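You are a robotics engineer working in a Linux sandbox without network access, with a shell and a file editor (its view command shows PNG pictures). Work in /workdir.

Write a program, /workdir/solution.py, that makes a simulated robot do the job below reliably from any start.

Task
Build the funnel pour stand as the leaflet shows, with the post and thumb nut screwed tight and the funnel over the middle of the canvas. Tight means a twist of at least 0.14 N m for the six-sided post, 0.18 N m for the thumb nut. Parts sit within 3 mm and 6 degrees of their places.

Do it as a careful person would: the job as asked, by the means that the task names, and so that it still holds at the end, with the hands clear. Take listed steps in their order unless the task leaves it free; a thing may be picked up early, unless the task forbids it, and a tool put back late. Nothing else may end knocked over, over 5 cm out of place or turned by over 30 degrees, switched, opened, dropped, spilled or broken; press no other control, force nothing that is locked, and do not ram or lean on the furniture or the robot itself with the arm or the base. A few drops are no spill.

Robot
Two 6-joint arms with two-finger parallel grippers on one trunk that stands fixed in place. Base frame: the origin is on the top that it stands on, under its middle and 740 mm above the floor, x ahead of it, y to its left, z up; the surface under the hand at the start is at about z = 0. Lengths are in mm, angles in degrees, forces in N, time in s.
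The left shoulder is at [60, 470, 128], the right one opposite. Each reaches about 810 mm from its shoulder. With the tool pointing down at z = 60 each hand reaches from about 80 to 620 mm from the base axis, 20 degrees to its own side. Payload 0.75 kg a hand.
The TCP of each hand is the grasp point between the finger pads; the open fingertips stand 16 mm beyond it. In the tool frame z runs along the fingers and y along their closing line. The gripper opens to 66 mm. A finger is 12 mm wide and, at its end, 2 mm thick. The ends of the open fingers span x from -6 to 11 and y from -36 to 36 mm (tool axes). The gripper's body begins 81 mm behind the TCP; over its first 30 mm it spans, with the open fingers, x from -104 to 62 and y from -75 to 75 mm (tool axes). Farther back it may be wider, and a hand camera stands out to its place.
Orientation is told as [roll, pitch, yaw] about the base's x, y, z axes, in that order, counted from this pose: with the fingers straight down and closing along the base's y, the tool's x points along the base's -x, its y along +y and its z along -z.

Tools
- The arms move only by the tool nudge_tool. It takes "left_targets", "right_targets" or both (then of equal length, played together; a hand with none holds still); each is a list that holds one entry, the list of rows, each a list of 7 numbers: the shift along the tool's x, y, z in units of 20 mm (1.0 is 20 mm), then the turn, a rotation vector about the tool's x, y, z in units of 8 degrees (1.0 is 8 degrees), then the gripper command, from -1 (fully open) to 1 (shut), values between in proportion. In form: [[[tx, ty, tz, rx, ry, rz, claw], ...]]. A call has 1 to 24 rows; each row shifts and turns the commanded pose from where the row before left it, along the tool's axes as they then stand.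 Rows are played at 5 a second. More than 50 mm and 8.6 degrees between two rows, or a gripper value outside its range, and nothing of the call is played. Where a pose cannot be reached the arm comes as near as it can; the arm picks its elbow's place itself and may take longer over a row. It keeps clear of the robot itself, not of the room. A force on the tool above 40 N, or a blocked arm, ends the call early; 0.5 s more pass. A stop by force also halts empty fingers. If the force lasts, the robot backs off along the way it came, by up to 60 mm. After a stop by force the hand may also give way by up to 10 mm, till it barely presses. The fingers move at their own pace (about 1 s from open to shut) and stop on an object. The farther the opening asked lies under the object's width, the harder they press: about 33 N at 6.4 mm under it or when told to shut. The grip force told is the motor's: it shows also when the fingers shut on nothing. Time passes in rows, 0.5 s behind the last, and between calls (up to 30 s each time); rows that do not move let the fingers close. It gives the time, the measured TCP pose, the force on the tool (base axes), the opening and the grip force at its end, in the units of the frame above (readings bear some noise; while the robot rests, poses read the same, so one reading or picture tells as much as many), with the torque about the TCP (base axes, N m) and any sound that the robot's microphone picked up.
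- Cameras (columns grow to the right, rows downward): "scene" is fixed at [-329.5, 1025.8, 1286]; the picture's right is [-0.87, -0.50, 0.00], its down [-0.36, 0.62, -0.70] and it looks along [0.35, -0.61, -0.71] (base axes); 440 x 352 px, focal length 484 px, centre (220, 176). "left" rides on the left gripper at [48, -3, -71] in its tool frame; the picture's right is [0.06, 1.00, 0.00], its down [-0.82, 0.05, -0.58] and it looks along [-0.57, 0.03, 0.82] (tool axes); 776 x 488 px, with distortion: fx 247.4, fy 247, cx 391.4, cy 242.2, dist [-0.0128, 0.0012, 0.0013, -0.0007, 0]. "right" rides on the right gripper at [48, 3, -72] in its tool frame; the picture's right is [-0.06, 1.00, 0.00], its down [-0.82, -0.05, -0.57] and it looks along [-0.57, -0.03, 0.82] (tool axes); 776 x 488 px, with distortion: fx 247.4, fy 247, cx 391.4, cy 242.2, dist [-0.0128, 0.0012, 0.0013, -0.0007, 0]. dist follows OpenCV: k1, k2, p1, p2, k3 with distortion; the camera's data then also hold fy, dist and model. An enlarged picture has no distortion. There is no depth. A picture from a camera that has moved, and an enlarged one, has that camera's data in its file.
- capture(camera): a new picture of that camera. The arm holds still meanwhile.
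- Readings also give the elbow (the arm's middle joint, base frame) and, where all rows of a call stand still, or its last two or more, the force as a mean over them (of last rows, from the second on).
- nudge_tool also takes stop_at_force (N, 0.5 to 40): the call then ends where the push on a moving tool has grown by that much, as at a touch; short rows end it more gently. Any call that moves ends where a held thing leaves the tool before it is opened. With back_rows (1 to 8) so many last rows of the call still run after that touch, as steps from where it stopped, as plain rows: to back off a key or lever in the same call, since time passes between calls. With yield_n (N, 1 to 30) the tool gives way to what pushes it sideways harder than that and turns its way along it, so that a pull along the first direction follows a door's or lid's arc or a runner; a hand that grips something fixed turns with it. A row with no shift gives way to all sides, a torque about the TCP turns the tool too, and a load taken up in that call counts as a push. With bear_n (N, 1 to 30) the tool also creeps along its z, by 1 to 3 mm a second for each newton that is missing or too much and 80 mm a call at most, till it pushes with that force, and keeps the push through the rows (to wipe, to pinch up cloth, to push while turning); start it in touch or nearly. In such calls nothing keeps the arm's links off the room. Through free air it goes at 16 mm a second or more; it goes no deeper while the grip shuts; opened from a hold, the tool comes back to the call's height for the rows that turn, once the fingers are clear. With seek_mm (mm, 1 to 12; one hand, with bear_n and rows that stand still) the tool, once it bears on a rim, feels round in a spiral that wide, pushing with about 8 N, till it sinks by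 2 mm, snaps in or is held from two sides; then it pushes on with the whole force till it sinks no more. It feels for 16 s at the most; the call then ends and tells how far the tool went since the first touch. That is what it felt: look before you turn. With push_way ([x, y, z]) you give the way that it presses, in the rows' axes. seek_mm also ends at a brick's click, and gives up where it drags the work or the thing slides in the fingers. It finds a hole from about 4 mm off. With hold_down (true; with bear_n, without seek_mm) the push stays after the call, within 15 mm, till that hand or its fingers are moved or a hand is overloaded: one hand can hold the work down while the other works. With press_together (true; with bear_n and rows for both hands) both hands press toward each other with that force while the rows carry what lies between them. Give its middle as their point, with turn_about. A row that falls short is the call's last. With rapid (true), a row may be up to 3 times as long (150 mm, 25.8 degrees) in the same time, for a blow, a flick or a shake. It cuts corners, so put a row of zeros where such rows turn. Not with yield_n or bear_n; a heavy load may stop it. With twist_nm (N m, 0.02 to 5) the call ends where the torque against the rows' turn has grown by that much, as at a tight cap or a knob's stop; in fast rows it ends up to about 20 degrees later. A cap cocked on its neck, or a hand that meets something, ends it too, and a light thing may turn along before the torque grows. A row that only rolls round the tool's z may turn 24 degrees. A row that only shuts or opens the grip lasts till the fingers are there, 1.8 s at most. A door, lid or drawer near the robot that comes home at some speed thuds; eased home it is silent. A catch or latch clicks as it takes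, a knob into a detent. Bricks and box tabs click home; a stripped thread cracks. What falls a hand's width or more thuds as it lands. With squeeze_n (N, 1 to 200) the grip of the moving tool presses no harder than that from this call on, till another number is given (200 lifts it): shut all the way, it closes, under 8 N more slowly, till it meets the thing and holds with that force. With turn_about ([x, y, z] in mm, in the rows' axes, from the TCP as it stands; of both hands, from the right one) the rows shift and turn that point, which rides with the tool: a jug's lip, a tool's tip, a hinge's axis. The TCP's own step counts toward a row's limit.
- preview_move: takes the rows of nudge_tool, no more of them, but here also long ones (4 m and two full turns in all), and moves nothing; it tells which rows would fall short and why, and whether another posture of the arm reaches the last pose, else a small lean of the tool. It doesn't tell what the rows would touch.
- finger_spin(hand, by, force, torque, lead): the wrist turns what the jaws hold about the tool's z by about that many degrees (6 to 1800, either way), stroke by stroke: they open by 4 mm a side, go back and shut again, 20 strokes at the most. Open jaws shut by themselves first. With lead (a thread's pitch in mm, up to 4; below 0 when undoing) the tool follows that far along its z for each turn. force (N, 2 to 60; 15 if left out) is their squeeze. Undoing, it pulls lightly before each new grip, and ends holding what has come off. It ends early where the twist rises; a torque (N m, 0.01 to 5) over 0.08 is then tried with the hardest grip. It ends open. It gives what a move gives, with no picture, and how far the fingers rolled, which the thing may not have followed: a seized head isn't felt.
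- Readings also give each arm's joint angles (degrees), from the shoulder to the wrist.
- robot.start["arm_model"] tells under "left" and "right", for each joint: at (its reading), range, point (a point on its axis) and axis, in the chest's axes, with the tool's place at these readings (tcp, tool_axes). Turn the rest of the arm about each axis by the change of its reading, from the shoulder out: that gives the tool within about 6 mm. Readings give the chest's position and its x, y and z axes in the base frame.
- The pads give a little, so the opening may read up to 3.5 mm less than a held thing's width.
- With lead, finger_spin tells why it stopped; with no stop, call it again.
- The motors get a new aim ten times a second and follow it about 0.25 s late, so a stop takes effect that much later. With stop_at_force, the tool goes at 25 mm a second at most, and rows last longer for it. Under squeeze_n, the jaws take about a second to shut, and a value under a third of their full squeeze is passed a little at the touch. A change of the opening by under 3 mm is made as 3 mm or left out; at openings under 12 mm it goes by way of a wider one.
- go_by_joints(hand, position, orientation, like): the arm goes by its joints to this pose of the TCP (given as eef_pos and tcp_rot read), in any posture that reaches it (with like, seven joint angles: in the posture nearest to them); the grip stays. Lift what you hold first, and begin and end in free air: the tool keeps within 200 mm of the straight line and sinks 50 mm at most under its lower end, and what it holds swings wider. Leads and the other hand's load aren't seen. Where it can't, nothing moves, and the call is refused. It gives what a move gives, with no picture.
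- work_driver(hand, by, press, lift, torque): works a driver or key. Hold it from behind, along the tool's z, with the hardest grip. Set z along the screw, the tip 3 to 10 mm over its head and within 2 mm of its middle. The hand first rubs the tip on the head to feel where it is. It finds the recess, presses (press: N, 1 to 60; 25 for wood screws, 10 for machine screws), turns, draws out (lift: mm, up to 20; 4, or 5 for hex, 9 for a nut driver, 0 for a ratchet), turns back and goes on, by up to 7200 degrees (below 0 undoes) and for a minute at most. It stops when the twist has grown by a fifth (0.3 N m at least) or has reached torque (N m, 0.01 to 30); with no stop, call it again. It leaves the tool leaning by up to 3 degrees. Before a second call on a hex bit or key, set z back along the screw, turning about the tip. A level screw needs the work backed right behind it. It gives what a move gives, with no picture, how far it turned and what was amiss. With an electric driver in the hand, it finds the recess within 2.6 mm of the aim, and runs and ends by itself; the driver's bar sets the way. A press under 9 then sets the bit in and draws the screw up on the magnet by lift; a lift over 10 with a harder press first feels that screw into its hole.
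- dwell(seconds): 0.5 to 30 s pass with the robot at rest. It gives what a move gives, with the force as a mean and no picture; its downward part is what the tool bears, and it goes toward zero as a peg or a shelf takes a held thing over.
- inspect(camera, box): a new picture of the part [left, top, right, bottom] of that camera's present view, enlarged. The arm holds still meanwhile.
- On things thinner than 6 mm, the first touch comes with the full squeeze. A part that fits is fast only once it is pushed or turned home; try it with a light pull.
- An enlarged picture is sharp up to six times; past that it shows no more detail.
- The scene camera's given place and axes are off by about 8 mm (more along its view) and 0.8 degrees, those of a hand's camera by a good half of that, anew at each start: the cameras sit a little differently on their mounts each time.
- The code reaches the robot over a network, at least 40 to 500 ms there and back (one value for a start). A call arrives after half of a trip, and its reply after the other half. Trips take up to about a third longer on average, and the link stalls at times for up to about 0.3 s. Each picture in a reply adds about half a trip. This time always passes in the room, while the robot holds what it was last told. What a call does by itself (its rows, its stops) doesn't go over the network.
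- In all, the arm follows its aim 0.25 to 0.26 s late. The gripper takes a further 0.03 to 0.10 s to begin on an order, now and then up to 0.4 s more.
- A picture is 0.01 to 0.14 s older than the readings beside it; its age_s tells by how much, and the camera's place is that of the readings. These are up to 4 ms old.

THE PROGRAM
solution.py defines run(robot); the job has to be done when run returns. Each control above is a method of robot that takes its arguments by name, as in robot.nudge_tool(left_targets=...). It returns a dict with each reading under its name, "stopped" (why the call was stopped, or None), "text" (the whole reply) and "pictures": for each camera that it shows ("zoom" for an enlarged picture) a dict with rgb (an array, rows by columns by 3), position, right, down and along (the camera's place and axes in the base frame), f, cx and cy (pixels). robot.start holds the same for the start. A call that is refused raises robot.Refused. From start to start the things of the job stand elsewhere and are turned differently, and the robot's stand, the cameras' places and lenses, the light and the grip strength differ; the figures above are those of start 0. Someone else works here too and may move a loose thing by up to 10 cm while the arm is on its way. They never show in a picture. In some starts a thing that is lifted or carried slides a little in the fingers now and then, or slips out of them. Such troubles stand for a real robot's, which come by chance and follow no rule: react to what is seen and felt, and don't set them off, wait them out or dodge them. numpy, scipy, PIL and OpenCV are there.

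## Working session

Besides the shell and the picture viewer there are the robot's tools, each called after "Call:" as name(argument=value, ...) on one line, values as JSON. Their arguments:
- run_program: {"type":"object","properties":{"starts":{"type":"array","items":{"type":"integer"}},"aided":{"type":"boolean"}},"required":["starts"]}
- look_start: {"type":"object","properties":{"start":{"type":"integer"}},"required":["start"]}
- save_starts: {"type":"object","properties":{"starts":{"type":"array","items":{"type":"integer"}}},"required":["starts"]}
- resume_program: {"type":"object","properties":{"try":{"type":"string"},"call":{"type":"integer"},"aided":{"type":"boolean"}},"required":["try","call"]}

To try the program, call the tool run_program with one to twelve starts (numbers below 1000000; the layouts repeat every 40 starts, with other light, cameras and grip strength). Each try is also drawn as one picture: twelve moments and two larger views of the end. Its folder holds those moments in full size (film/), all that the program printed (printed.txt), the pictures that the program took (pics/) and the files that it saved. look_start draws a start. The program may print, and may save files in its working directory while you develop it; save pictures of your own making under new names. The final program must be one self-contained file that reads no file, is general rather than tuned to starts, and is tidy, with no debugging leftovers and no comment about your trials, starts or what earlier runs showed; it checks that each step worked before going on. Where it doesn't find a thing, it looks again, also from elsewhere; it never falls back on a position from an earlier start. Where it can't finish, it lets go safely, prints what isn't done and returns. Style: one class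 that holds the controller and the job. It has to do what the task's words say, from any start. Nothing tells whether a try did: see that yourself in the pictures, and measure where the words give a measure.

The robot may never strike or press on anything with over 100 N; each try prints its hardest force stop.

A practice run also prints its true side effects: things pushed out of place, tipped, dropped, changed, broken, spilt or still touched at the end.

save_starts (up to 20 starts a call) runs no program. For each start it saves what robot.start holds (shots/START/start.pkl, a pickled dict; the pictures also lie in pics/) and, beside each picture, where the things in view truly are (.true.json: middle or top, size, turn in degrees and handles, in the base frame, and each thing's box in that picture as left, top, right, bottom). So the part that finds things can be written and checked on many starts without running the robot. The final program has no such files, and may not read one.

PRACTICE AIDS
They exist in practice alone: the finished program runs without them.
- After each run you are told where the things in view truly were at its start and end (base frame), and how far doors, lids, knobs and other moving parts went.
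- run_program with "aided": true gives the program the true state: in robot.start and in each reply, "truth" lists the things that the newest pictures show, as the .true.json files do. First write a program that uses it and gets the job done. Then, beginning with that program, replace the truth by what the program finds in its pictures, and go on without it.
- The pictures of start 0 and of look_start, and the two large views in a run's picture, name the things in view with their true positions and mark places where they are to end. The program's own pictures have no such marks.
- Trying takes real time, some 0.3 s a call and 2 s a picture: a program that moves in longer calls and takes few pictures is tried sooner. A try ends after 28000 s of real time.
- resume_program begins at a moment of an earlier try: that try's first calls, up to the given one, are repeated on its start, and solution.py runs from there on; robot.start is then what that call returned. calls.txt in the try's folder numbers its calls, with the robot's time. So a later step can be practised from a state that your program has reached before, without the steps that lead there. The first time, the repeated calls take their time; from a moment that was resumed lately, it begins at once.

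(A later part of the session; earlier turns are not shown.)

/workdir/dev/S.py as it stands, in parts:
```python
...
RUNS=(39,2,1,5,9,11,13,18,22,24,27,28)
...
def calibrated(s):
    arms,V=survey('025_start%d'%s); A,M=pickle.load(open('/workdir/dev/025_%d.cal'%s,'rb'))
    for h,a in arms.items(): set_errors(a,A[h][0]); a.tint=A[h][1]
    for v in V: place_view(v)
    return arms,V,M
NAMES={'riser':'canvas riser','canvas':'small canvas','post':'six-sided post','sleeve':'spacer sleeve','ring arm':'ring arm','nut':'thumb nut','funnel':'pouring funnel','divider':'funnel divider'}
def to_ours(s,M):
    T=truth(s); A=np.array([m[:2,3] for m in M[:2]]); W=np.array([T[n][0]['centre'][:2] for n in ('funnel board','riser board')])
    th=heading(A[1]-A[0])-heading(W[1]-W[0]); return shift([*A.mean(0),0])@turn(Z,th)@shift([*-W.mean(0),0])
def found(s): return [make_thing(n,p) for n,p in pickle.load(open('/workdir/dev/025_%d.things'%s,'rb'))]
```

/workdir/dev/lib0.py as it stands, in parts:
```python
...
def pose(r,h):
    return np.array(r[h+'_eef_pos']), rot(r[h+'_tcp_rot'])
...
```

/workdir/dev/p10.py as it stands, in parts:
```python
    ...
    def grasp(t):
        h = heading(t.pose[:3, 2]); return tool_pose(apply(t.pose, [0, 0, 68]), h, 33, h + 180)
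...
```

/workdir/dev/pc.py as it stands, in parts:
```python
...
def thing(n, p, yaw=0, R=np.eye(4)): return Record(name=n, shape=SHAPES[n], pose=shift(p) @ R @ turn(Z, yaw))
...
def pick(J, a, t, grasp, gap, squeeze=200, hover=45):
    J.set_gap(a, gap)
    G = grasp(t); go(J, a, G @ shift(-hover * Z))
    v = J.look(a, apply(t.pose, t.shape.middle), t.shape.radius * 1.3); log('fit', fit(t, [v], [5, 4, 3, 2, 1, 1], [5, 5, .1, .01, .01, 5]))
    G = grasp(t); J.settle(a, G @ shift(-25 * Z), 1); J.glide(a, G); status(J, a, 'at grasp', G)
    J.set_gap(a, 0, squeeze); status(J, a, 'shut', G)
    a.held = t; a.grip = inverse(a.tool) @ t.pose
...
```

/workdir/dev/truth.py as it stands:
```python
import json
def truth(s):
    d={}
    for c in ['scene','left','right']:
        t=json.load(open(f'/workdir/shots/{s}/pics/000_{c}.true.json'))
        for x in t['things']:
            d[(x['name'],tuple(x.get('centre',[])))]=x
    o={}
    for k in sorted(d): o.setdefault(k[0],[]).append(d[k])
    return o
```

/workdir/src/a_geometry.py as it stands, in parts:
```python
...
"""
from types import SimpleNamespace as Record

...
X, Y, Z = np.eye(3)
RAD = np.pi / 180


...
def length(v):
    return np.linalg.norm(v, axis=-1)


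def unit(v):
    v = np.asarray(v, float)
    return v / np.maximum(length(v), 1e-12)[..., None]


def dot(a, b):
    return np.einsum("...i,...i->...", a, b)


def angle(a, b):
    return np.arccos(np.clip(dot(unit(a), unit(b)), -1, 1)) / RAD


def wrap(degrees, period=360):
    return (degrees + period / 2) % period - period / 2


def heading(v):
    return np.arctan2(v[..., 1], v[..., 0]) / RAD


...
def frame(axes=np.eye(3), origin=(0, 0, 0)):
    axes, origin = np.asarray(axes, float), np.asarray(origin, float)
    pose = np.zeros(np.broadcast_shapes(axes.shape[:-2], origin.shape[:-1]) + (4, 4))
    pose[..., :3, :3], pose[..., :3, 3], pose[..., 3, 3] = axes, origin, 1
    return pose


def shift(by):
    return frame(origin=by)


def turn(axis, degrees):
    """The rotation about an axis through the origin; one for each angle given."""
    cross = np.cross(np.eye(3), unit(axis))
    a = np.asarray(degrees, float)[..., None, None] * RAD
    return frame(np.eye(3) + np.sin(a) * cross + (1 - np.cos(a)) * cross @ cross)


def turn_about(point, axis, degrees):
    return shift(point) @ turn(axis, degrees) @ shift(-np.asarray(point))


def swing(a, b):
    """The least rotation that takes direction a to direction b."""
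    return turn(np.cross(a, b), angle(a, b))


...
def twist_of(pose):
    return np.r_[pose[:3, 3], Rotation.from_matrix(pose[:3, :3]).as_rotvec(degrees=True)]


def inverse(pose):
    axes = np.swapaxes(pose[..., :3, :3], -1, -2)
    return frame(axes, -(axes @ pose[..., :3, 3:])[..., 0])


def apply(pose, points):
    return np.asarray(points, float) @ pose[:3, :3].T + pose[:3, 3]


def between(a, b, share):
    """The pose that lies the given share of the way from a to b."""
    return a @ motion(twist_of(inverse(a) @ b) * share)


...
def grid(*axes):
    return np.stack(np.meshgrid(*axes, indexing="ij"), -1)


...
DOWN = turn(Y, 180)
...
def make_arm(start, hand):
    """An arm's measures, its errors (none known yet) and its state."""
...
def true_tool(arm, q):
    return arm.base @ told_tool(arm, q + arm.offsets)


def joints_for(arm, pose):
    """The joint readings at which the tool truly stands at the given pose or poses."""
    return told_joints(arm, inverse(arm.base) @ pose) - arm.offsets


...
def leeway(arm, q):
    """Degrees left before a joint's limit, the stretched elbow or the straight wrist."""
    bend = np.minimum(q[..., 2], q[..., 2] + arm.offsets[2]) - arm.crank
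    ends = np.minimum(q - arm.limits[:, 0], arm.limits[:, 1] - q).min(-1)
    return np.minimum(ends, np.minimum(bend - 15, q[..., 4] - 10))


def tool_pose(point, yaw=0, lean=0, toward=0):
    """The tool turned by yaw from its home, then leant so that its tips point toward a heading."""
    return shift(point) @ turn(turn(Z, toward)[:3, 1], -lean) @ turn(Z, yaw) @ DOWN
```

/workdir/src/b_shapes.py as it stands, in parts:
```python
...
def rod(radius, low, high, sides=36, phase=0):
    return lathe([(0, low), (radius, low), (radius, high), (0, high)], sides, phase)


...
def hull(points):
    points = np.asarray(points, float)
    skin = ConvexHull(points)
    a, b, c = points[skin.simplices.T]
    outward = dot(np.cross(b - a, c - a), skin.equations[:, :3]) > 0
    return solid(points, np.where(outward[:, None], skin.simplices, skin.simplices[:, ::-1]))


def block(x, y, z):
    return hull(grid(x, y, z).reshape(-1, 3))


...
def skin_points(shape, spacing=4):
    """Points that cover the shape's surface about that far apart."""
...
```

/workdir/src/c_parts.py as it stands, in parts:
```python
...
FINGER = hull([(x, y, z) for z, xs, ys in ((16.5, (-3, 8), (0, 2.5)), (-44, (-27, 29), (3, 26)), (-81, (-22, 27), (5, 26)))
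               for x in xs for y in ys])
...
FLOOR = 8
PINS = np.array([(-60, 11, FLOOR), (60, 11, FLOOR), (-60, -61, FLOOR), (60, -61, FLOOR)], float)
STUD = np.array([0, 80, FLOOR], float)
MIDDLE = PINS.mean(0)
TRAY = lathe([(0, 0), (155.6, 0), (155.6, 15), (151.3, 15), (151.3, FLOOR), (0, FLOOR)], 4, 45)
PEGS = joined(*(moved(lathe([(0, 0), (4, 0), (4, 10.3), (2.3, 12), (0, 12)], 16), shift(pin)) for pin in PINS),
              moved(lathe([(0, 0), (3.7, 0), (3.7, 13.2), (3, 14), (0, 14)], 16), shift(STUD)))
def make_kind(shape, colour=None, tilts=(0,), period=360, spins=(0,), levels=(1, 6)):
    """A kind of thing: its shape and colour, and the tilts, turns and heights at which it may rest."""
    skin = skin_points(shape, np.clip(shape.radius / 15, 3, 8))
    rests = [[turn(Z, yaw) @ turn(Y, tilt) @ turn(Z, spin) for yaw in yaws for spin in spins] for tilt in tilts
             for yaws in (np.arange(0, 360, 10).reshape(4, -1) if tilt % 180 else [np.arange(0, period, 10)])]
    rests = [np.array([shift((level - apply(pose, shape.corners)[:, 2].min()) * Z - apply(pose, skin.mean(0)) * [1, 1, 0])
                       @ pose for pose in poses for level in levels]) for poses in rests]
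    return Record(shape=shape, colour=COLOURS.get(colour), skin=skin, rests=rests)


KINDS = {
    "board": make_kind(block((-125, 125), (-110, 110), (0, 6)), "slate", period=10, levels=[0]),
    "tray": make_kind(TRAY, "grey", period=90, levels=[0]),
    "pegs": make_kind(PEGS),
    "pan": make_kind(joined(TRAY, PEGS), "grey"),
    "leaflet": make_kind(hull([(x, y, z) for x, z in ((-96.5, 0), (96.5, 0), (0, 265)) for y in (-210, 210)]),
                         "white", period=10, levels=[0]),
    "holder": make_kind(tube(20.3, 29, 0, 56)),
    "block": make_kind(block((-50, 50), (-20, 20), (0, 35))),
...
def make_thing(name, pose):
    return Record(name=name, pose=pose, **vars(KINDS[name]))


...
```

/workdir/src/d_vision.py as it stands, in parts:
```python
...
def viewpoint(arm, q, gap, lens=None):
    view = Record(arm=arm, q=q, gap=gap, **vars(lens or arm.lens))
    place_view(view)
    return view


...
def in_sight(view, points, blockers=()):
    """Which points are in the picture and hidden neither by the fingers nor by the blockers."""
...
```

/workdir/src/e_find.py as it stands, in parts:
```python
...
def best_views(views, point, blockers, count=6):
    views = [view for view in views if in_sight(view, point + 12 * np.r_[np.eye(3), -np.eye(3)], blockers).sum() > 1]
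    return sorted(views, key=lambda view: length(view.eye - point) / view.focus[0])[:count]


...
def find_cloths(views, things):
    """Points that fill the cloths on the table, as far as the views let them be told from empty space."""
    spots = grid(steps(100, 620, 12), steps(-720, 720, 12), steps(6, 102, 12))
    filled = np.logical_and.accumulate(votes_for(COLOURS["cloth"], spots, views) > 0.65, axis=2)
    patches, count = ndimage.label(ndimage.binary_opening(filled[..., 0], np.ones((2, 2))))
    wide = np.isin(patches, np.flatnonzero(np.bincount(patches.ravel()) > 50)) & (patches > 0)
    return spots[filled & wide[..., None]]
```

View /workdir/pics/a.png

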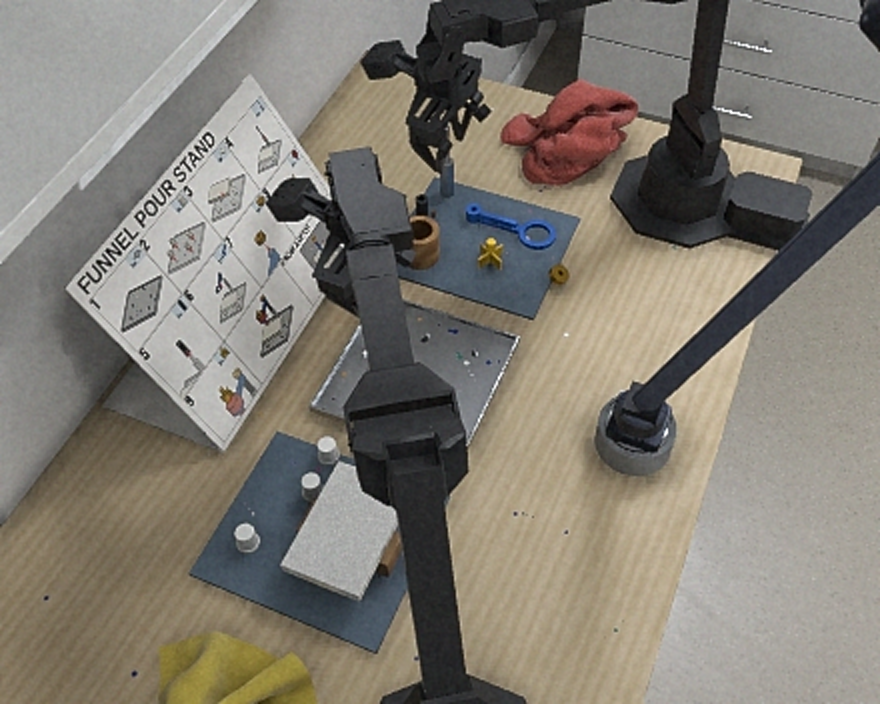

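```bash
cd /workdir
python3 - <<'E'
p='src/c_parts.py'; s=open(p).read()
s=s.replace("np.clip(shape.radius / 15, 3, 8)","np.clip(shape.radius / 40, 3, 7)")
s=s.replace('''    "leaflet": make_kind(hull([(x, y, z) for x, z in ((-96.5, 0), (96.5, 0), (0, 265)) for y in (-210, 210)]),
                         "white", period=10, levels=[0]),
''','''    "leaflet foot": make_kind(block((-93, -40), (-210, 210), (0, 8)), "white", period=10, levels=[0]),
    "leaflet": make_kind(hull([(x, y, z) for x, z in ((-93, 0), (93, 0), (0, 265)) for y in (-210, 210)]), "white"),
    "cover": make_kind(block((-110, 110), (-110, 110), (0, 35))),
''')
s+='''

def make_grip(width, squeeze, heights, depths, mouth, period=0, spins=steps(0, 345, 15), seated=0):
    """How a part is taken: across that width, at one of the heights on its axis, so far toward the fingertips.

    It has to be lowered by mouth onto its seat, and looks the same after a turn by period (0 if it is round).
    """
    choices = grid(heights, depths, spins, steps(-90, 90, 7.5)).reshape(-1, 4)
    height, depth, spin, tilt = choices.T
    grasps = shift(height[:, None] * Z) @ turn(Z, spin) @ turn(Y, tilt) @ DOWN @ shift(-depth[:, None] * Z)
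    costs = abs(height - heights[0]) / 10 + abs(depth - depths[0]) / 4 + (tilt / 40) ** 2
    return Record(width=width, squeeze=squeeze, grasps=grasps, costs=costs, mouth=mouth, period=period,
                  plain=shift(heights[0] * Z) @ DOWN @ shift(-depths[0] * Z))


GRIPS = {
    "riser": make_grip(24.5, 20, [17], [7, 10, 12], 12),
    "post": make_grip(21, 200, [62], [13], 9, spins=steps(0, 300, 60)),
    "sleeve": make_grip(20, 20, [32, 22], [4, 9, 12], 83),
    "ring arm": make_grip(24, 200, [12], [9], 33, 360),
    "nut": make_grip(28.5, 200, [10], [9, 12], 5),
    "funnel": make_grip(55.5, 20, [62], [6, 10], 25),
    "divider": make_grip(14, 200, [36], [8], 21, 90),
}
'''
s=s.replace(", seated=0)",")")
open(p,'w').write(s)
p='src/a_geometry.py'; s=open(p).read()
s=s.replace("from types import","from functools import cache\nfrom types import")
open(p,'w').write(s)
E
cat > src/f_plan.py <<'E'


# ---------------------------------------------------------------- room to move

BODY = np.array([[(-20, 20), (-75, 75), (-107, -81)], [(-32, 32), (-75, 75), (-109, -104)],
                 [(-35, 20), (-22, 22), (-140, -95)], [(-110, -35), (-22, 22), (-148, -103)],
                 [(40, 66), (-20, 20), (-104, -71)], [(-35, 35), (-35, 35), (-235, -140)]], float)
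BODY_POINTS = np.vstack([grid(*(np.linspace(*ends, 4) for ends in box)).reshape(-1, 3) for box in BODY])
FINGER_PLANES = np.unique(ConvexHull(FINGER.corners).equations.round(5), axis=0)
ROBOT = np.vstack([skin_points(rod(radius, 0, height), 12) + (x, y, 0) for x, y, radius, height in
                   ((0, 0, 58, 110), (-25, 0, 40, 260), (60, 470, 75, 190), (60, -470, 75, 190))])
OPEN = 66
BACK = shift(-45 * Z)


def make_scene(things, points):
    """What the hand has to keep clear of: the things that lie flat as a ground, all else as points."""
    flats = [thing for thing in things if thing.name in ("board", "pan")]
    points = np.vstack([points] + [apply(thing.pose, thing.skin[thing.skin[:, 2] > FLOOR + 1] if thing.name == "pan"
                                         else thing.skin) for thing in things if thing.name != "board"])
    return Record(flats=flats, points=points, tree=cKDTree(points))


def ground(scene, points):
    """The height of the table, the board or the pan's floor under each point."""
    height = np.zeros(len(points))
    for flat in scene.flats:
        over = (abs(apply(inverse(flat.pose), points)) < flat.shape.corners.max(0) + 2)[:, :2].all(1)
        height = np.maximum(height, over * min(flat.shape.corners[:, 2].max(), FLOOR))
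    return height


def hand_distance(points, tool, gap):
    """How near the hand comes to the points, up to 25 mm."""
    points = apply(inverse(tool), points)
    points = points[(abs(points - (-22, 0, -110)) < (113, 100, 152)).all(1)]
    body = points[points[:, 2] < -46]
    body = (abs(body[:, None] - BODY.mean(2)) - np.ptp(BODY, axis=2) / 2).max(2).min(initial=25)
    points[:, 1] = abs(points[:, 1]) - gap / 2
    return min(body, (points @ FINGER_PLANES[:, :3].T + FINGER_PLANES[:, 3]).max(1).min(initial=25))


def clearance(scene, tool, gap):
    """How near the hand comes to the things around it, and to the ground."""
    finger = FINGER.corners + gap / 2 * Y
    corners = apply(tool, np.vstack([finger, finger * [1, -1, 1], BODY_POINTS]))
    corners = corners[corners[:, 2] < 40]
    return hand_distance(scene.points, tool, gap), (corners[:, 2] - ground(scene, corners)).min(initial=25)


def crowding(scene, tool, gap, wanted=9):
    """The cost of too little room around the hand; infinite if it would touch."""
    beside, below = clearance(scene, tool, gap)
    return (3 * max(1 - beside / wanted, 0)) ** 2 + max(3 - below, 0) ** 2 if min(beside, below) > 1.2 else np.inf


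def strain(arm, *tools):
    """The cost of coming near the arm's limits in any of these poses; infinite out of reach."""
    joints = joints_for(arm, np.array(np.broadcast_arrays(*tools)))
    spare = np.where(np.ptp(joints, axis=0).max(-1) < 90, leeway(arm, joints).min(0), -1)
    return np.where(spare > 2, (np.maximum(18 - spare, 0) / 6) ** 2, np.inf)


def lean_of(tools):
    return angle(tools[..., :3, 2], -Z)


def cheapest(costs, extra):
    """The index at which the costs plus an extra cost, dearer to reckon, are least, and that sum."""
    best, least = None, np.inf
    for index in zip(*np.unravel_index(np.argsort(costs, axis=None), costs.shape)):
        if costs[index] >= least:
            break
        total = costs[index] + extra(*index)
        if total < least:
            best, least = index, total
    return best, least


def within_reach(arm, tool, spare=6):
    """The pose, drawn toward the shoulder as far as the stretched arm needs."""
    for _ in range(40):
        if joints_for(arm, tool)[2] - arm.crank + min(arm.offsets[2], 0) > 15 + spare:
            break
        tool = shift(8 * unit((arm.shoulder - tool[:3, 3]) * [1, 1, 0])) @ tool
    return tool


def route(arm, scene, goal):
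    """Joint angles that lead to the goal by the lowest way that leaves room; None if there is none."""
    load = apply(arm.grip, arm.held.skin[::3]) if arm.held else np.zeros((0, 3))

    def room(tool):
        points = apply(tool, load)
        return min(*clearance(scene, tool, arm.gap), scene.tree.query(points, distance_upper_bound=25)[0].min(initial=25),
                   (points[:, 2] - ground(scene, points)).min(initial=25))

    best, most, ends = None, -6, (room(arm.tool), room(goal))
    for height in (0, 80, 110, 140, 170, 200, 230, 260, 300):
        tops = [within_reach(arm, shift((height - tool[2, 3]) * Z) @ tool) for tool in (arm.tool, goal) if tool[2, 3] < height]
        corners = np.clip([arm.q, *(joints_for(arm, tool) for tool in (*tops, goal))], *(arm.limits + (3, -3)).T)
        tools = true_tool(arm, np.vstack([np.linspace(a, b, 2 + int((abs(b - a) * (5, 4, 3, 2, 2, 1)).max() / 10))
                                          for a, b in zip(corners, corners[1:])]))
        gone = [length(tools[:, :3, 3] - end[:3, 3]) + angle(tools[:, :3, 0], end[:3, 0]) for end in (arm.tool, goal)]
        wanted = np.minimum(18, np.minimum(ends[0] + gone[0] / 5, ends[1] + gone[1] / 5) - 2)
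        spare = min(room(tool) - need for tool, need in zip(tools, wanted))
        if spare > most:
            best, most = corners[1:], spare
        if spare > 0:
            break
    return best


# ---------------------------------------------------------------- choosing poses

def sight(arm, point, yaw, lean, distance):
    """The tool pose from which the hand's camera has the point in the clear part of its picture."""
    tool = tool_pose((0, 0, 0), yaw, lean, yaw)
    return shift(point - apply(tool, arm.mount[:3, 3] + distance * unit((-0.2, 0, 1)))) @ tool


def plan_sight(arm, scene, blockers, point, distance, eyes):
    """A pose near the present one that shows the point well, and from another side than these eyes did."""
    tools = np.array([sight(arm, point, yaw, lean, distance * more)
                      for yaw in steps(0, 330, 30) for lean in (-10, 10, 25, 40) for more in (1, 1.25)])
    joints, rays = joints_for(arm, tools), (tools @ arm.mount)[:, :3, 3] - point
    costs = strain(arm, tools) + abs(joints - arm.q).max(1) / 100 + length(rays) / 100 + (angle(rays, Z) / 40) ** 2
    for eye in eyes:
        costs += (np.maximum(45 - angle(rays, eye - point), 0) / 10) ** 2

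    def extra(k):
        hidden = ~in_sight(viewpoint(arm, joints[k], OPEN), point + 12 * STAR, blockers)
        return hidden.sum() + crowding(scene, tools[k], OPEN, 25)

    best, _ = cheapest(costs, extra)
    return best and tools[best]


def plan_transfer(arm, scene, thing, seat, mouth):
    """The best grasp for moving a part onto a seat, and the tool's pose there; None if the arm can't."""
    grip = GRIPS[thing.name]
    spins = turn(Z, np.arange(0, 360, grip.period or 15))
    picks, places = thing.pose @ grip.grasps, seat @ spins @ grip.grasps[:, None]
    own, wide = apply(thing.pose, thing.skin), min(grip.width + 12, OPEN)
    costs = grip.costs + strain(arm, picks, picks @ BACK, shift(50 * Z) @ picks) + (lean_of(picks) / 40) ** 2
    costs = (costs[:, None] + strain(arm, places, shift((mouth + 18) * Z) @ places, places @ shift(-25 * Z))
             + (lean_of(places) / 35) ** 2 + (joints_for(arm, places)[..., 5] / 200) ** 2)

    @cache
    def taking(k):
        if hand_distance(own, picks[k], wide) < 2:
            return np.inf
        cost = crowding(scene, picks[k], wide)
        return cost + max(crowding(scene, picks[k] @ shift(-20 * Z), wide), crowding(scene, picks[k] @ BACK, OPEN)) / 2

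    @cache
    def placing(*numbers):
        tool = np.reshape(numbers, (4, 4))
        poses = tool, tool @ shift(-25 * Z), shift(mouth / 2 * Z) @ tool, shift(mouth * Z) @ tool
        return max(crowding(scene, pose, wide, 6) for pose in poses)

    best, cost = cheapest(costs, lambda k, n: taking(k) + (taking(k) < np.inf and placing(*places[k, n].round(3).flat)))
    return best and Record(arm=arm, grasp=grip.grasps[best[0]], place=places[best], cost=cost)


def tool_at_seat(tool, grip, seat, period):
    """The pose, turned least from the tool's, at which a part held with that grip sits on the seat."""
    tool = swing((tool @ grip)[:3, 2], seat[:3, 2]) @ tool
    if period:
        tool = turn(Z, wrap(heading(seat[:3, 0]) - heading((tool @ grip)[:3, 0]), period)) @ tool
    return shift(seat[:3, 3] - (tool @ grip)[:3, 3]) @ tool


def plan_canvas(arm, scene, canvas, props, seat):
    """The best pinch at the canvas's edge for moving it from its props onto the risers; None if the arm can't.

    The hand's width keeps it from lying level so low, so the canvas is held tilted about its farthest prop.
    """
    def tilted(pose, grasp, props):
        pivot = grasp[:3, 2] * dot(apply(inverse(pose), props), grasp[:3, 2]).max()
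        return pose @ turn_about(pivot, np.cross(Z, grasp[:3, 2]), CANVAS_TILT) @ grasp

    grasps, costs = [], []
    for yaw, aside, roll in grid(steps(0, 345, 15), steps(-40, 40, 10), (-90, 90)).reshape(-1, 3):
        line = apply(turn(Z, yaw), np.c_[steps(-90, 0, 1), np.full(91, aside), np.full(91, 8)])
        pinch = line[(abs(line[:, :2]) < (75 - 12, 50 - 12)).all(1)][:1]
        if len(pinch):
            grasps.append(shift(pinch[0]) @ turn(Z, yaw) @ turn(Y, 90) @ turn(Z, roll))
            costs.append((wrap(yaw, 90) / 25) ** 2 + (aside / 30) ** 2)
    risers = apply(seat @ shift(-MIDDLE), (PINS[:, None] + 11.5 * turn(Z, steps(0, 330, 30))[:, :3, 0]).reshape(-1, 3))
    picks = np.array([tilted(canvas.pose, grasp, props) for grasp in grasps])
    places = np.array([[tilted(seat @ turn(Z, spin), grasp, risers) for spin in (0, 180)] for grasp in grasps])
    costs = np.array(costs) + strain(arm, picks, picks @ BACK, shift(50 * Z) @ picks)
    costs = costs[:, None] + strain(arm, places, places @ BACK, shift(50 * Z) @ places)

    def extra(k, n):
        ends = picks[k], shift(-3 * Z) @ places[k, n]
        return sum(max(crowding(scene, tool, OPEN), crowding(scene, tool, 16), crowding(scene, tool @ BACK, OPEN))
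                   for tool in ends)

    best, cost = cheapest(costs, extra)
    return best and Record(arm=arm, grasp=grasps[best[0]], pick=picks[best[0]], place=places[best], cost=cost)


def pan_strain(left, right, poses):
    """How hard the pins, the stud and the canvas's middle are to work at, for each place of the pan."""
    def beyond(points, centre, limit, sign=1):
        places = (poses[..., None, :2, :2] @ np.atleast_2d(points)[:, :2, None])[..., 0] + poses[..., None, :2, 3]
        return np.maximum(sign * (length(places - centre[:2]) - limit), 0).max(-1)

    return ((beyond(STUD, right.shoulder, 485) / 15) ** 2 + (beyond(MIDDLE, right.shoulder, 525) / 30) ** 2
            + (beyond(PINS, left.shoulder, 555) / 30) ** 2
            + (beyond(PINS, np.zeros(2), 155, -1) / 15) ** 2 + (beyond(STUD, np.zeros(2), 190, -1) / 10) ** 2)


def plan_pan_place(left, right, pan, things):
    """The place, on a free straight way from the pan's, from which both arms can do their work best."""
    low = np.vstack([ROBOT] + [apply(thing.pose, thing.skin) for thing in things])
    low = low[(low[:, 2] < 25) & (length(low - pan.pose[:3, 3]) < 420)]
    moves = grid(steps(-240, 60, 5), steps(-80, 80, 4), steps(-20, 20, 5)).reshape(-1, 3)
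    poses = shift(moves * [1, 1, 0]) @ pan.pose @ turn(Z, moves[:, 2])

    def room(pose):
        return abs(apply(inverse(pose), low)[:, :2]).max(1).min() - 110

    def extra(k):
        way = length(moves[k] * [1, 1, 2])
        for share in (1, 0.5, 0.25, 0.75, 0.1):
            if room(between(pan.pose, poses[k], share)) < min(10, now + share * way / 8 - 1):
                return np.inf
        return 0

    now = room(pan.pose)
    costs = pan_strain(left, right, poses) + length(moves * [1, 1, 4]) / 80 + 0.5 * moves.any(1)
    return poses[cheapest(costs, extra)[0]]


def plan_drag(arm, scene, pan, goal):
    """The best pinch on the rim for sliding the pan to the goal: where the force has to act, and pulling if it can."""
    choices = grid(steps(0, 270, 90), steps(-90, 90, 10), (0, 180), (-30, -15, 0, 15, 30)).reshape(-1, 4)
    side, along, spin, lean = choices.T
    grasps = (turn(Z, side) @ shift(np.c_[along, np.full(len(side), 108.5), 12.5 + abs(lean) / 12])
              @ turn(Z, spin) @ turn(Y, lean) @ DOWN @ shift(-13.5 * Z))
    move, spots = twist_of(inverse(pan.pose) @ goal), (grasps @ shift(13.5 * Z))[:, :2, 3]
    way = unit(move[:2])
    aside = spots @ [way[1], -way[0]] - 85 ** 2 * move[5] * RAD / max(length(move[:2]), 5)
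    firsts, lasts = pan.pose @ grasps, goal @ grasps
    costs = (strain(arm, firsts, firsts @ BACK, lasts, shift(25 * (lasts - firsts)[0, :3, 3] / max(length(move[:3]), 5)) @ lasts)
             + (aside / 15) ** 2 + (lean / 25) ** 2 + 1.5 * (spots @ way < 0) + 99 * (length(lasts[:, :2, 3]) < 140))

    def extra(k):
        return max(crowding(scene, tool, 24) for tool in (firsts[k] @ BACK, firsts[k], lasts[k]))

    best, cost = cheapest(costs, extra)
    return best and Record(arm=arm, grasp=grasps[best], cost=cost)
E
python3 - <<'E'
p='/workdir/src/a_geometry.py'; s=open(p).read()
s=s.replace("RAD = np.pi / 180\n","STAR = np.r_[np.eye(3), -np.eye(3)]\nRAD = np.pi / 180\n"); open(p,'w').write(s)
p='/workdir/src/e_find.py'; s=open(p).read()
s=s.replace("np.r_[np.eye(3), -np.eye(3)]","STAR"); open(p,'w').write(s)
p='/workdir/src/c_parts.py'; s=open(p).read()
s=s.replace("MIDDLE = PINS.mean(0)\n","MIDDLE = PINS.mean(0)\nCANVAS_TILT = 12.5\n"); open(p,'w').write(s)
E
cd dev; cat > u8.py <<'E'
from S import *
from u3 import slab
def world(s):
    """A world from the truth of layout s; tilted things get a heading from the seed."""
    T=truth(s); rng=np.random.default_rng(s); g=lambda n:T[n][0]
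    st=pickle.load(open('../shots/%d/start.pkl'%s,'rb')); L,R=[make_arm(st,h) for h in ('left','right')]
    flat=lambda x,off=0: shift([*x['centre'][:2],0])@turn(Z,x['yaw']+off)
    FB,RB=flat(g('funnel board'),90),flat(g('riser board'),90)
    th=[make_thing('board',FB),make_thing('board',RB),make_thing('leaflet',flat(g('funnel stand leaflet'),90)),make_thing('holder',FB@shift([75,60,6])),make_thing('block',RB@shift([-40,0,6]))]
    loose=[]
    for n,m in NAMES.items():
        for x in T.get(m,[]):
            k=KINDS[n]; loose.append(make_thing(n,shift(x['centre'])@turn(Z,x['yaw']+(-90 if n=='ring arm' else 0) if not x['tilt'] else rng.uniform(0,360))@turn(Y,x['tilt'])@shift(-k.shape.middle)))
    if s in RUNS:
        _,_,M=calibrated(s); F=inverse(to_ours(s,M)); loose=[make_thing(t.name,F@t.pose) for t in found(s)[3:]]
    _,V,M=calibrated(39); F=inverse(to_ours(39,M)); C=apply(F,find_cloths(V,[])) if not hasattr(world,'C') else world.C; world.C=C
    C=C+[g('funnel board')['centre'][0]-315,round((g('riser board')['centre'][1]-275)/50)*50,0]
    return L,R,th,make_thing('pan',flat(g('drip pan'))),loose,np.vstack([C,ROBOT])
if __name__=='__main__':
  for s in [int(x) for x in sys.argv[1:]] or range(40):
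    L,R,th,pan,loose,C=world(s); t0=time.time(); p0=pan.pose; out=[]
    for k in range(6):
        goal=plan_pan_place(L,R,pan,th+loose); d=length(twist_of(inverse(pan.pose)@goal)*[1,1,0,0,0,2])
        if d<6: break
        goal=between(pan.pose,goal,min(1,80/d)); sc=make_scene(th+loose,C)
        ps=[p for p in (plan_drag(a,sc,pan,goal) for a in (L,R)) if p]
        out.append('%.0f'%min([p.cost for p in ps],default=np.inf)); pan.pose=goal
    stud=apply(pan.pose,STUD)
    out=['pan %s->%s %.0f->%.0f r%.0f c%.0f drags %s'%(p0[:2,3],pan.pose[:2,3].round(),heading(p0[:3,0]),heading(pan.pose[:3,0]),length(stud[:2]-R.shoulder[:2]),pan_strain(L,R,pan.pose),','.join(out))]
    built=[]; pins=list(PINS)
    seats={'post':shift(STUD),'sleeve':shift(STUD+68*Z),'ring arm':shift(STUD+118*Z)@turn(Z,-90),'nut':shift(STUD+146*Z),'funnel':shift(MIDDLE+76*Z),'divider':shift(MIDDLE+129*Z),'canvas':shift(MIDDLE+30*Z)}
    for n in ['riser']*4+['canvas','post','sleeve','ring arm','nut','funnel','divider']:
        t=next((t for t in loose if t.name==n),None); seat=pan.pose@(shift(pins.pop()) if n=='riser' else seats[n])
        if t is None: built.append(make_thing(n,seat)); continue
        loose.remove(t); sc=make_scene(th+loose+built+[pan],C)
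        if n=='canvas':
            p=plan_canvas(L,sc,t,apply(th[4].pose,th[4].shape.corners),seat); out.append('canvas '+('NONE' if not p else '%.0f h%.0f'%(p.cost,heading(p.pick[:3,2]))))
        else:
            if not GRIPS[n].period and n!='post': t.pose=frame(swing(Z,t.pose[:3,2])[:3,:3]@turn(Z,heading(t.pose[:3,2]))[:3,:3],t.pose[:3,3])
            p=plan_transfer(L if n=='riser' else R,sc,t,seat,GRIPS[n].mouth)
            if not p or p.cost>4: out.append(n[:4]+' T%.0f '%angle(t.pose[:3,2],Z)+('NONE' if not p else '%.0f(%.0f,%.0f)'%(p.cost,lean_of(t.pose@p.grasp),lean_of(p.place))))
        t.pose=seat; built.append(t)
    print(s,'%.0fs'%(time.time()-t0),' | '.join(out),flush=True)
E
sed -i '/^from u3/d' u8.py; export OMP_NUM_THREADS=1; time python3 u8.py $(seq 0 19) > /tmp/a.txt 2>&1 & python3 u8.py $(seq 20 39) > /tmp/b.txt 2>&1; wait; cat /tmp/a.txt /tmp/b.txt
```

```text
0 13s pan [212.   6.]->[212.   6.] -179->-179 r425 c0 drags  | canvas 15 h-15 | funn T72 NONE
1 4s pan [355.  10.]->[201. -18.] -90->-93 r500 c1 drags 0,2 | rise T92 6(40,52) | canvas 6 h60 | slee T72 5(24,52)
2 5s pan [305.  10.]->[197. -16.] -90->-94 r499 c1 drags 2,2 | rise T93 6(40,52) | canvas 7 h60
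3 6s pan [335.  10.]->[196. -16.] -94->-94 r498 c1 drags 0,2 | canvas 6 h58 | funn T72 9(15,75)
4 3s pan [276.   8.]->[266.  12.] 89->99 r486 c1 drags 0 | canvas 8 h57
5 7s pan [334. -39.]->[269.  -3.] 100->90 r484 c2 drags 0 | canvas NONE
6 7s pan [374. -48.]->[230. -15.] -84->-113 r489 c0 drags 0,2 | canvas 5 h-60 | slee T90 6(45,45)
7 7s pan [336. -84.]->[203. -58.] -95->-97 r460 c3 drags 0,2 | canvas 10 h-75
8 15s pan [350. -27.]->[275. -15.] 177->-178 r434 c0 drags 0 | canvas NONE | slee T90 17(15,75)
9 17s pan [355.  10.]->[201. -16.] -90->-93 r502 c1 drags 0,2 | canvas 7 h-86 | slee T89 8(29,60)
10 19s pan [382.  69.]->[185.  29.] -92->-87 r544 c18 drags 0,2,2 | canvas 4 h75 | slee T90 19(0,90)
11 12s pan [306.  15.]->[200. -16.] -97->-93 r500 c1 drags 2,2 | canvas 6 h66 | slee T88 8(28,60)
12 14s pan [308. -37.]->[268. -13.] 99->94 r469 c3 drags 0 | canvas 8 h-75 | slee T90 12(15,75)
13 8s pan [319.  18.]->[264.  10.] 95->110 r471 c0 drags 0 | canvas NONE
14 5s pan [349.  12.]->[201. -16.] -90->-93 r502 c1 drags 0,2 | canvas 5 h57
15 12s pan [301.  17.]->[225.   9.] -93->-111 r511 c3 drags 2,0 | canvas NONE | slee T90 6(45,45)
16 6s pan [224.   5.]->[264.  13.] 82->102 r483 c1 drags 0 | canvas NONE
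17 4s pan [231. -54.]->[206. -22.] -84->-99 r490 c0 drags 2 | canvas NONE
18 7s pan [230.   9.]->[195. -23.] 13->18 r535 c14 drags 0 | canvas NONE
19 9s pan [374.  46.]->[220.  24.] -178->-170 r449 c0 drags 0,2 | canvas 9 h-60
20 21s pan [309.  14.]->[192.  -3.] -96->-89 r514 c5 drags 2,2 | canvas 12 h60 | slee T90 20(0,90)
21 9s pan [332. -48.]->[211. -21.] -84->-103 r487 c0 drags 0,2 | canvas NONE
22 14s pan [293. -42.]->[220. -24.] -88->-102 r492 c1 drags 2 | canvas NONE | slee T86 11(26,60) | funn T73 5(34,52)
23 27s pan [349.  61.]->[181.  22.] -90->-85 r537 c14 drags 0,2,1 | canvas 3 h75 | funn T74 NONE
24 13s pan [241.  55.]->[186.  23.] -106->-86 r539 c15 drags 2 | canvas 3 h75 | slee T80 20(2,82)
25 14s pan [360.   2.]->[201. -20.] -91->-93 r497 c1 drags 0,2,0 | rise T94 NONE | canvas 3 h69
26 6s pan [319. -51.]->[210. -63.] 8->16 r500 c6 drags 0,2 | canvas NONE
27 5s pan [380. -34.]->[228. -16.] -92->-112 r489 c0 drags 0,2 | canvas 5 h-60
28 9s pan [385. -95.]->[250. -64.] 91->101 r406 c8 drags 0,0 | canvas 9 h-55
29 16s pan [335.  -1.]->[199. -20.] -8->13 r542 c16 drags 0,2 | canvas NONE | slee T80 NONE
30 15s pan [352.  70.]->[188.  24.] -89->-87 r540 c15 drags 0,2,2 | canvas 3 h75
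31 4s pan [319.   6.]->[197. -13.] -83->-94 r499 c1 drags 1,2 | canvas 7 h60
32 6s pan [296. -38.]->[261. -14.] 171->176 r424 c0 drags 0 | canvas NONE
33 4s pan [367. -38.]->[226. -15.] -91->-112 r488 c0 drags 0,2 | canvas 5 h-60
34 7s pan [355.  10.]->[201.  -9.] -90->-97 r502 c2 drags 0,2,0 | canvas 6 h60
35 12s pan [360.  29.]->[192.  -2.] -90->-90 r514 c4 drags 0,2,2 | canvas NONE
36 4s pan [289.  12.]->[269.  12.] 92->102 r484 c1 drags 0 | canvas 8 h57 | funn T73 5(24,52)
37 19s pan [347. -55.]->[228. -15.] -87->-113 r488 c0 drags 0,2 | canvas 6 h-57 | slee T90 NONE
38 18s pan [267.   4.]->[267.   4.] 90->90 r491 c2 drags  | rise T94 NONE | canvas 10 h60 | slee T90 NONE
39 4s pan [305.  10.]->[197. -16.] -90->-94 r499 c1 drags 2,2 | canvas 7 h60 | funn T66 6(15,60)
real	3m4.326s
user	2m58.139s
sys	0m4.013s
```

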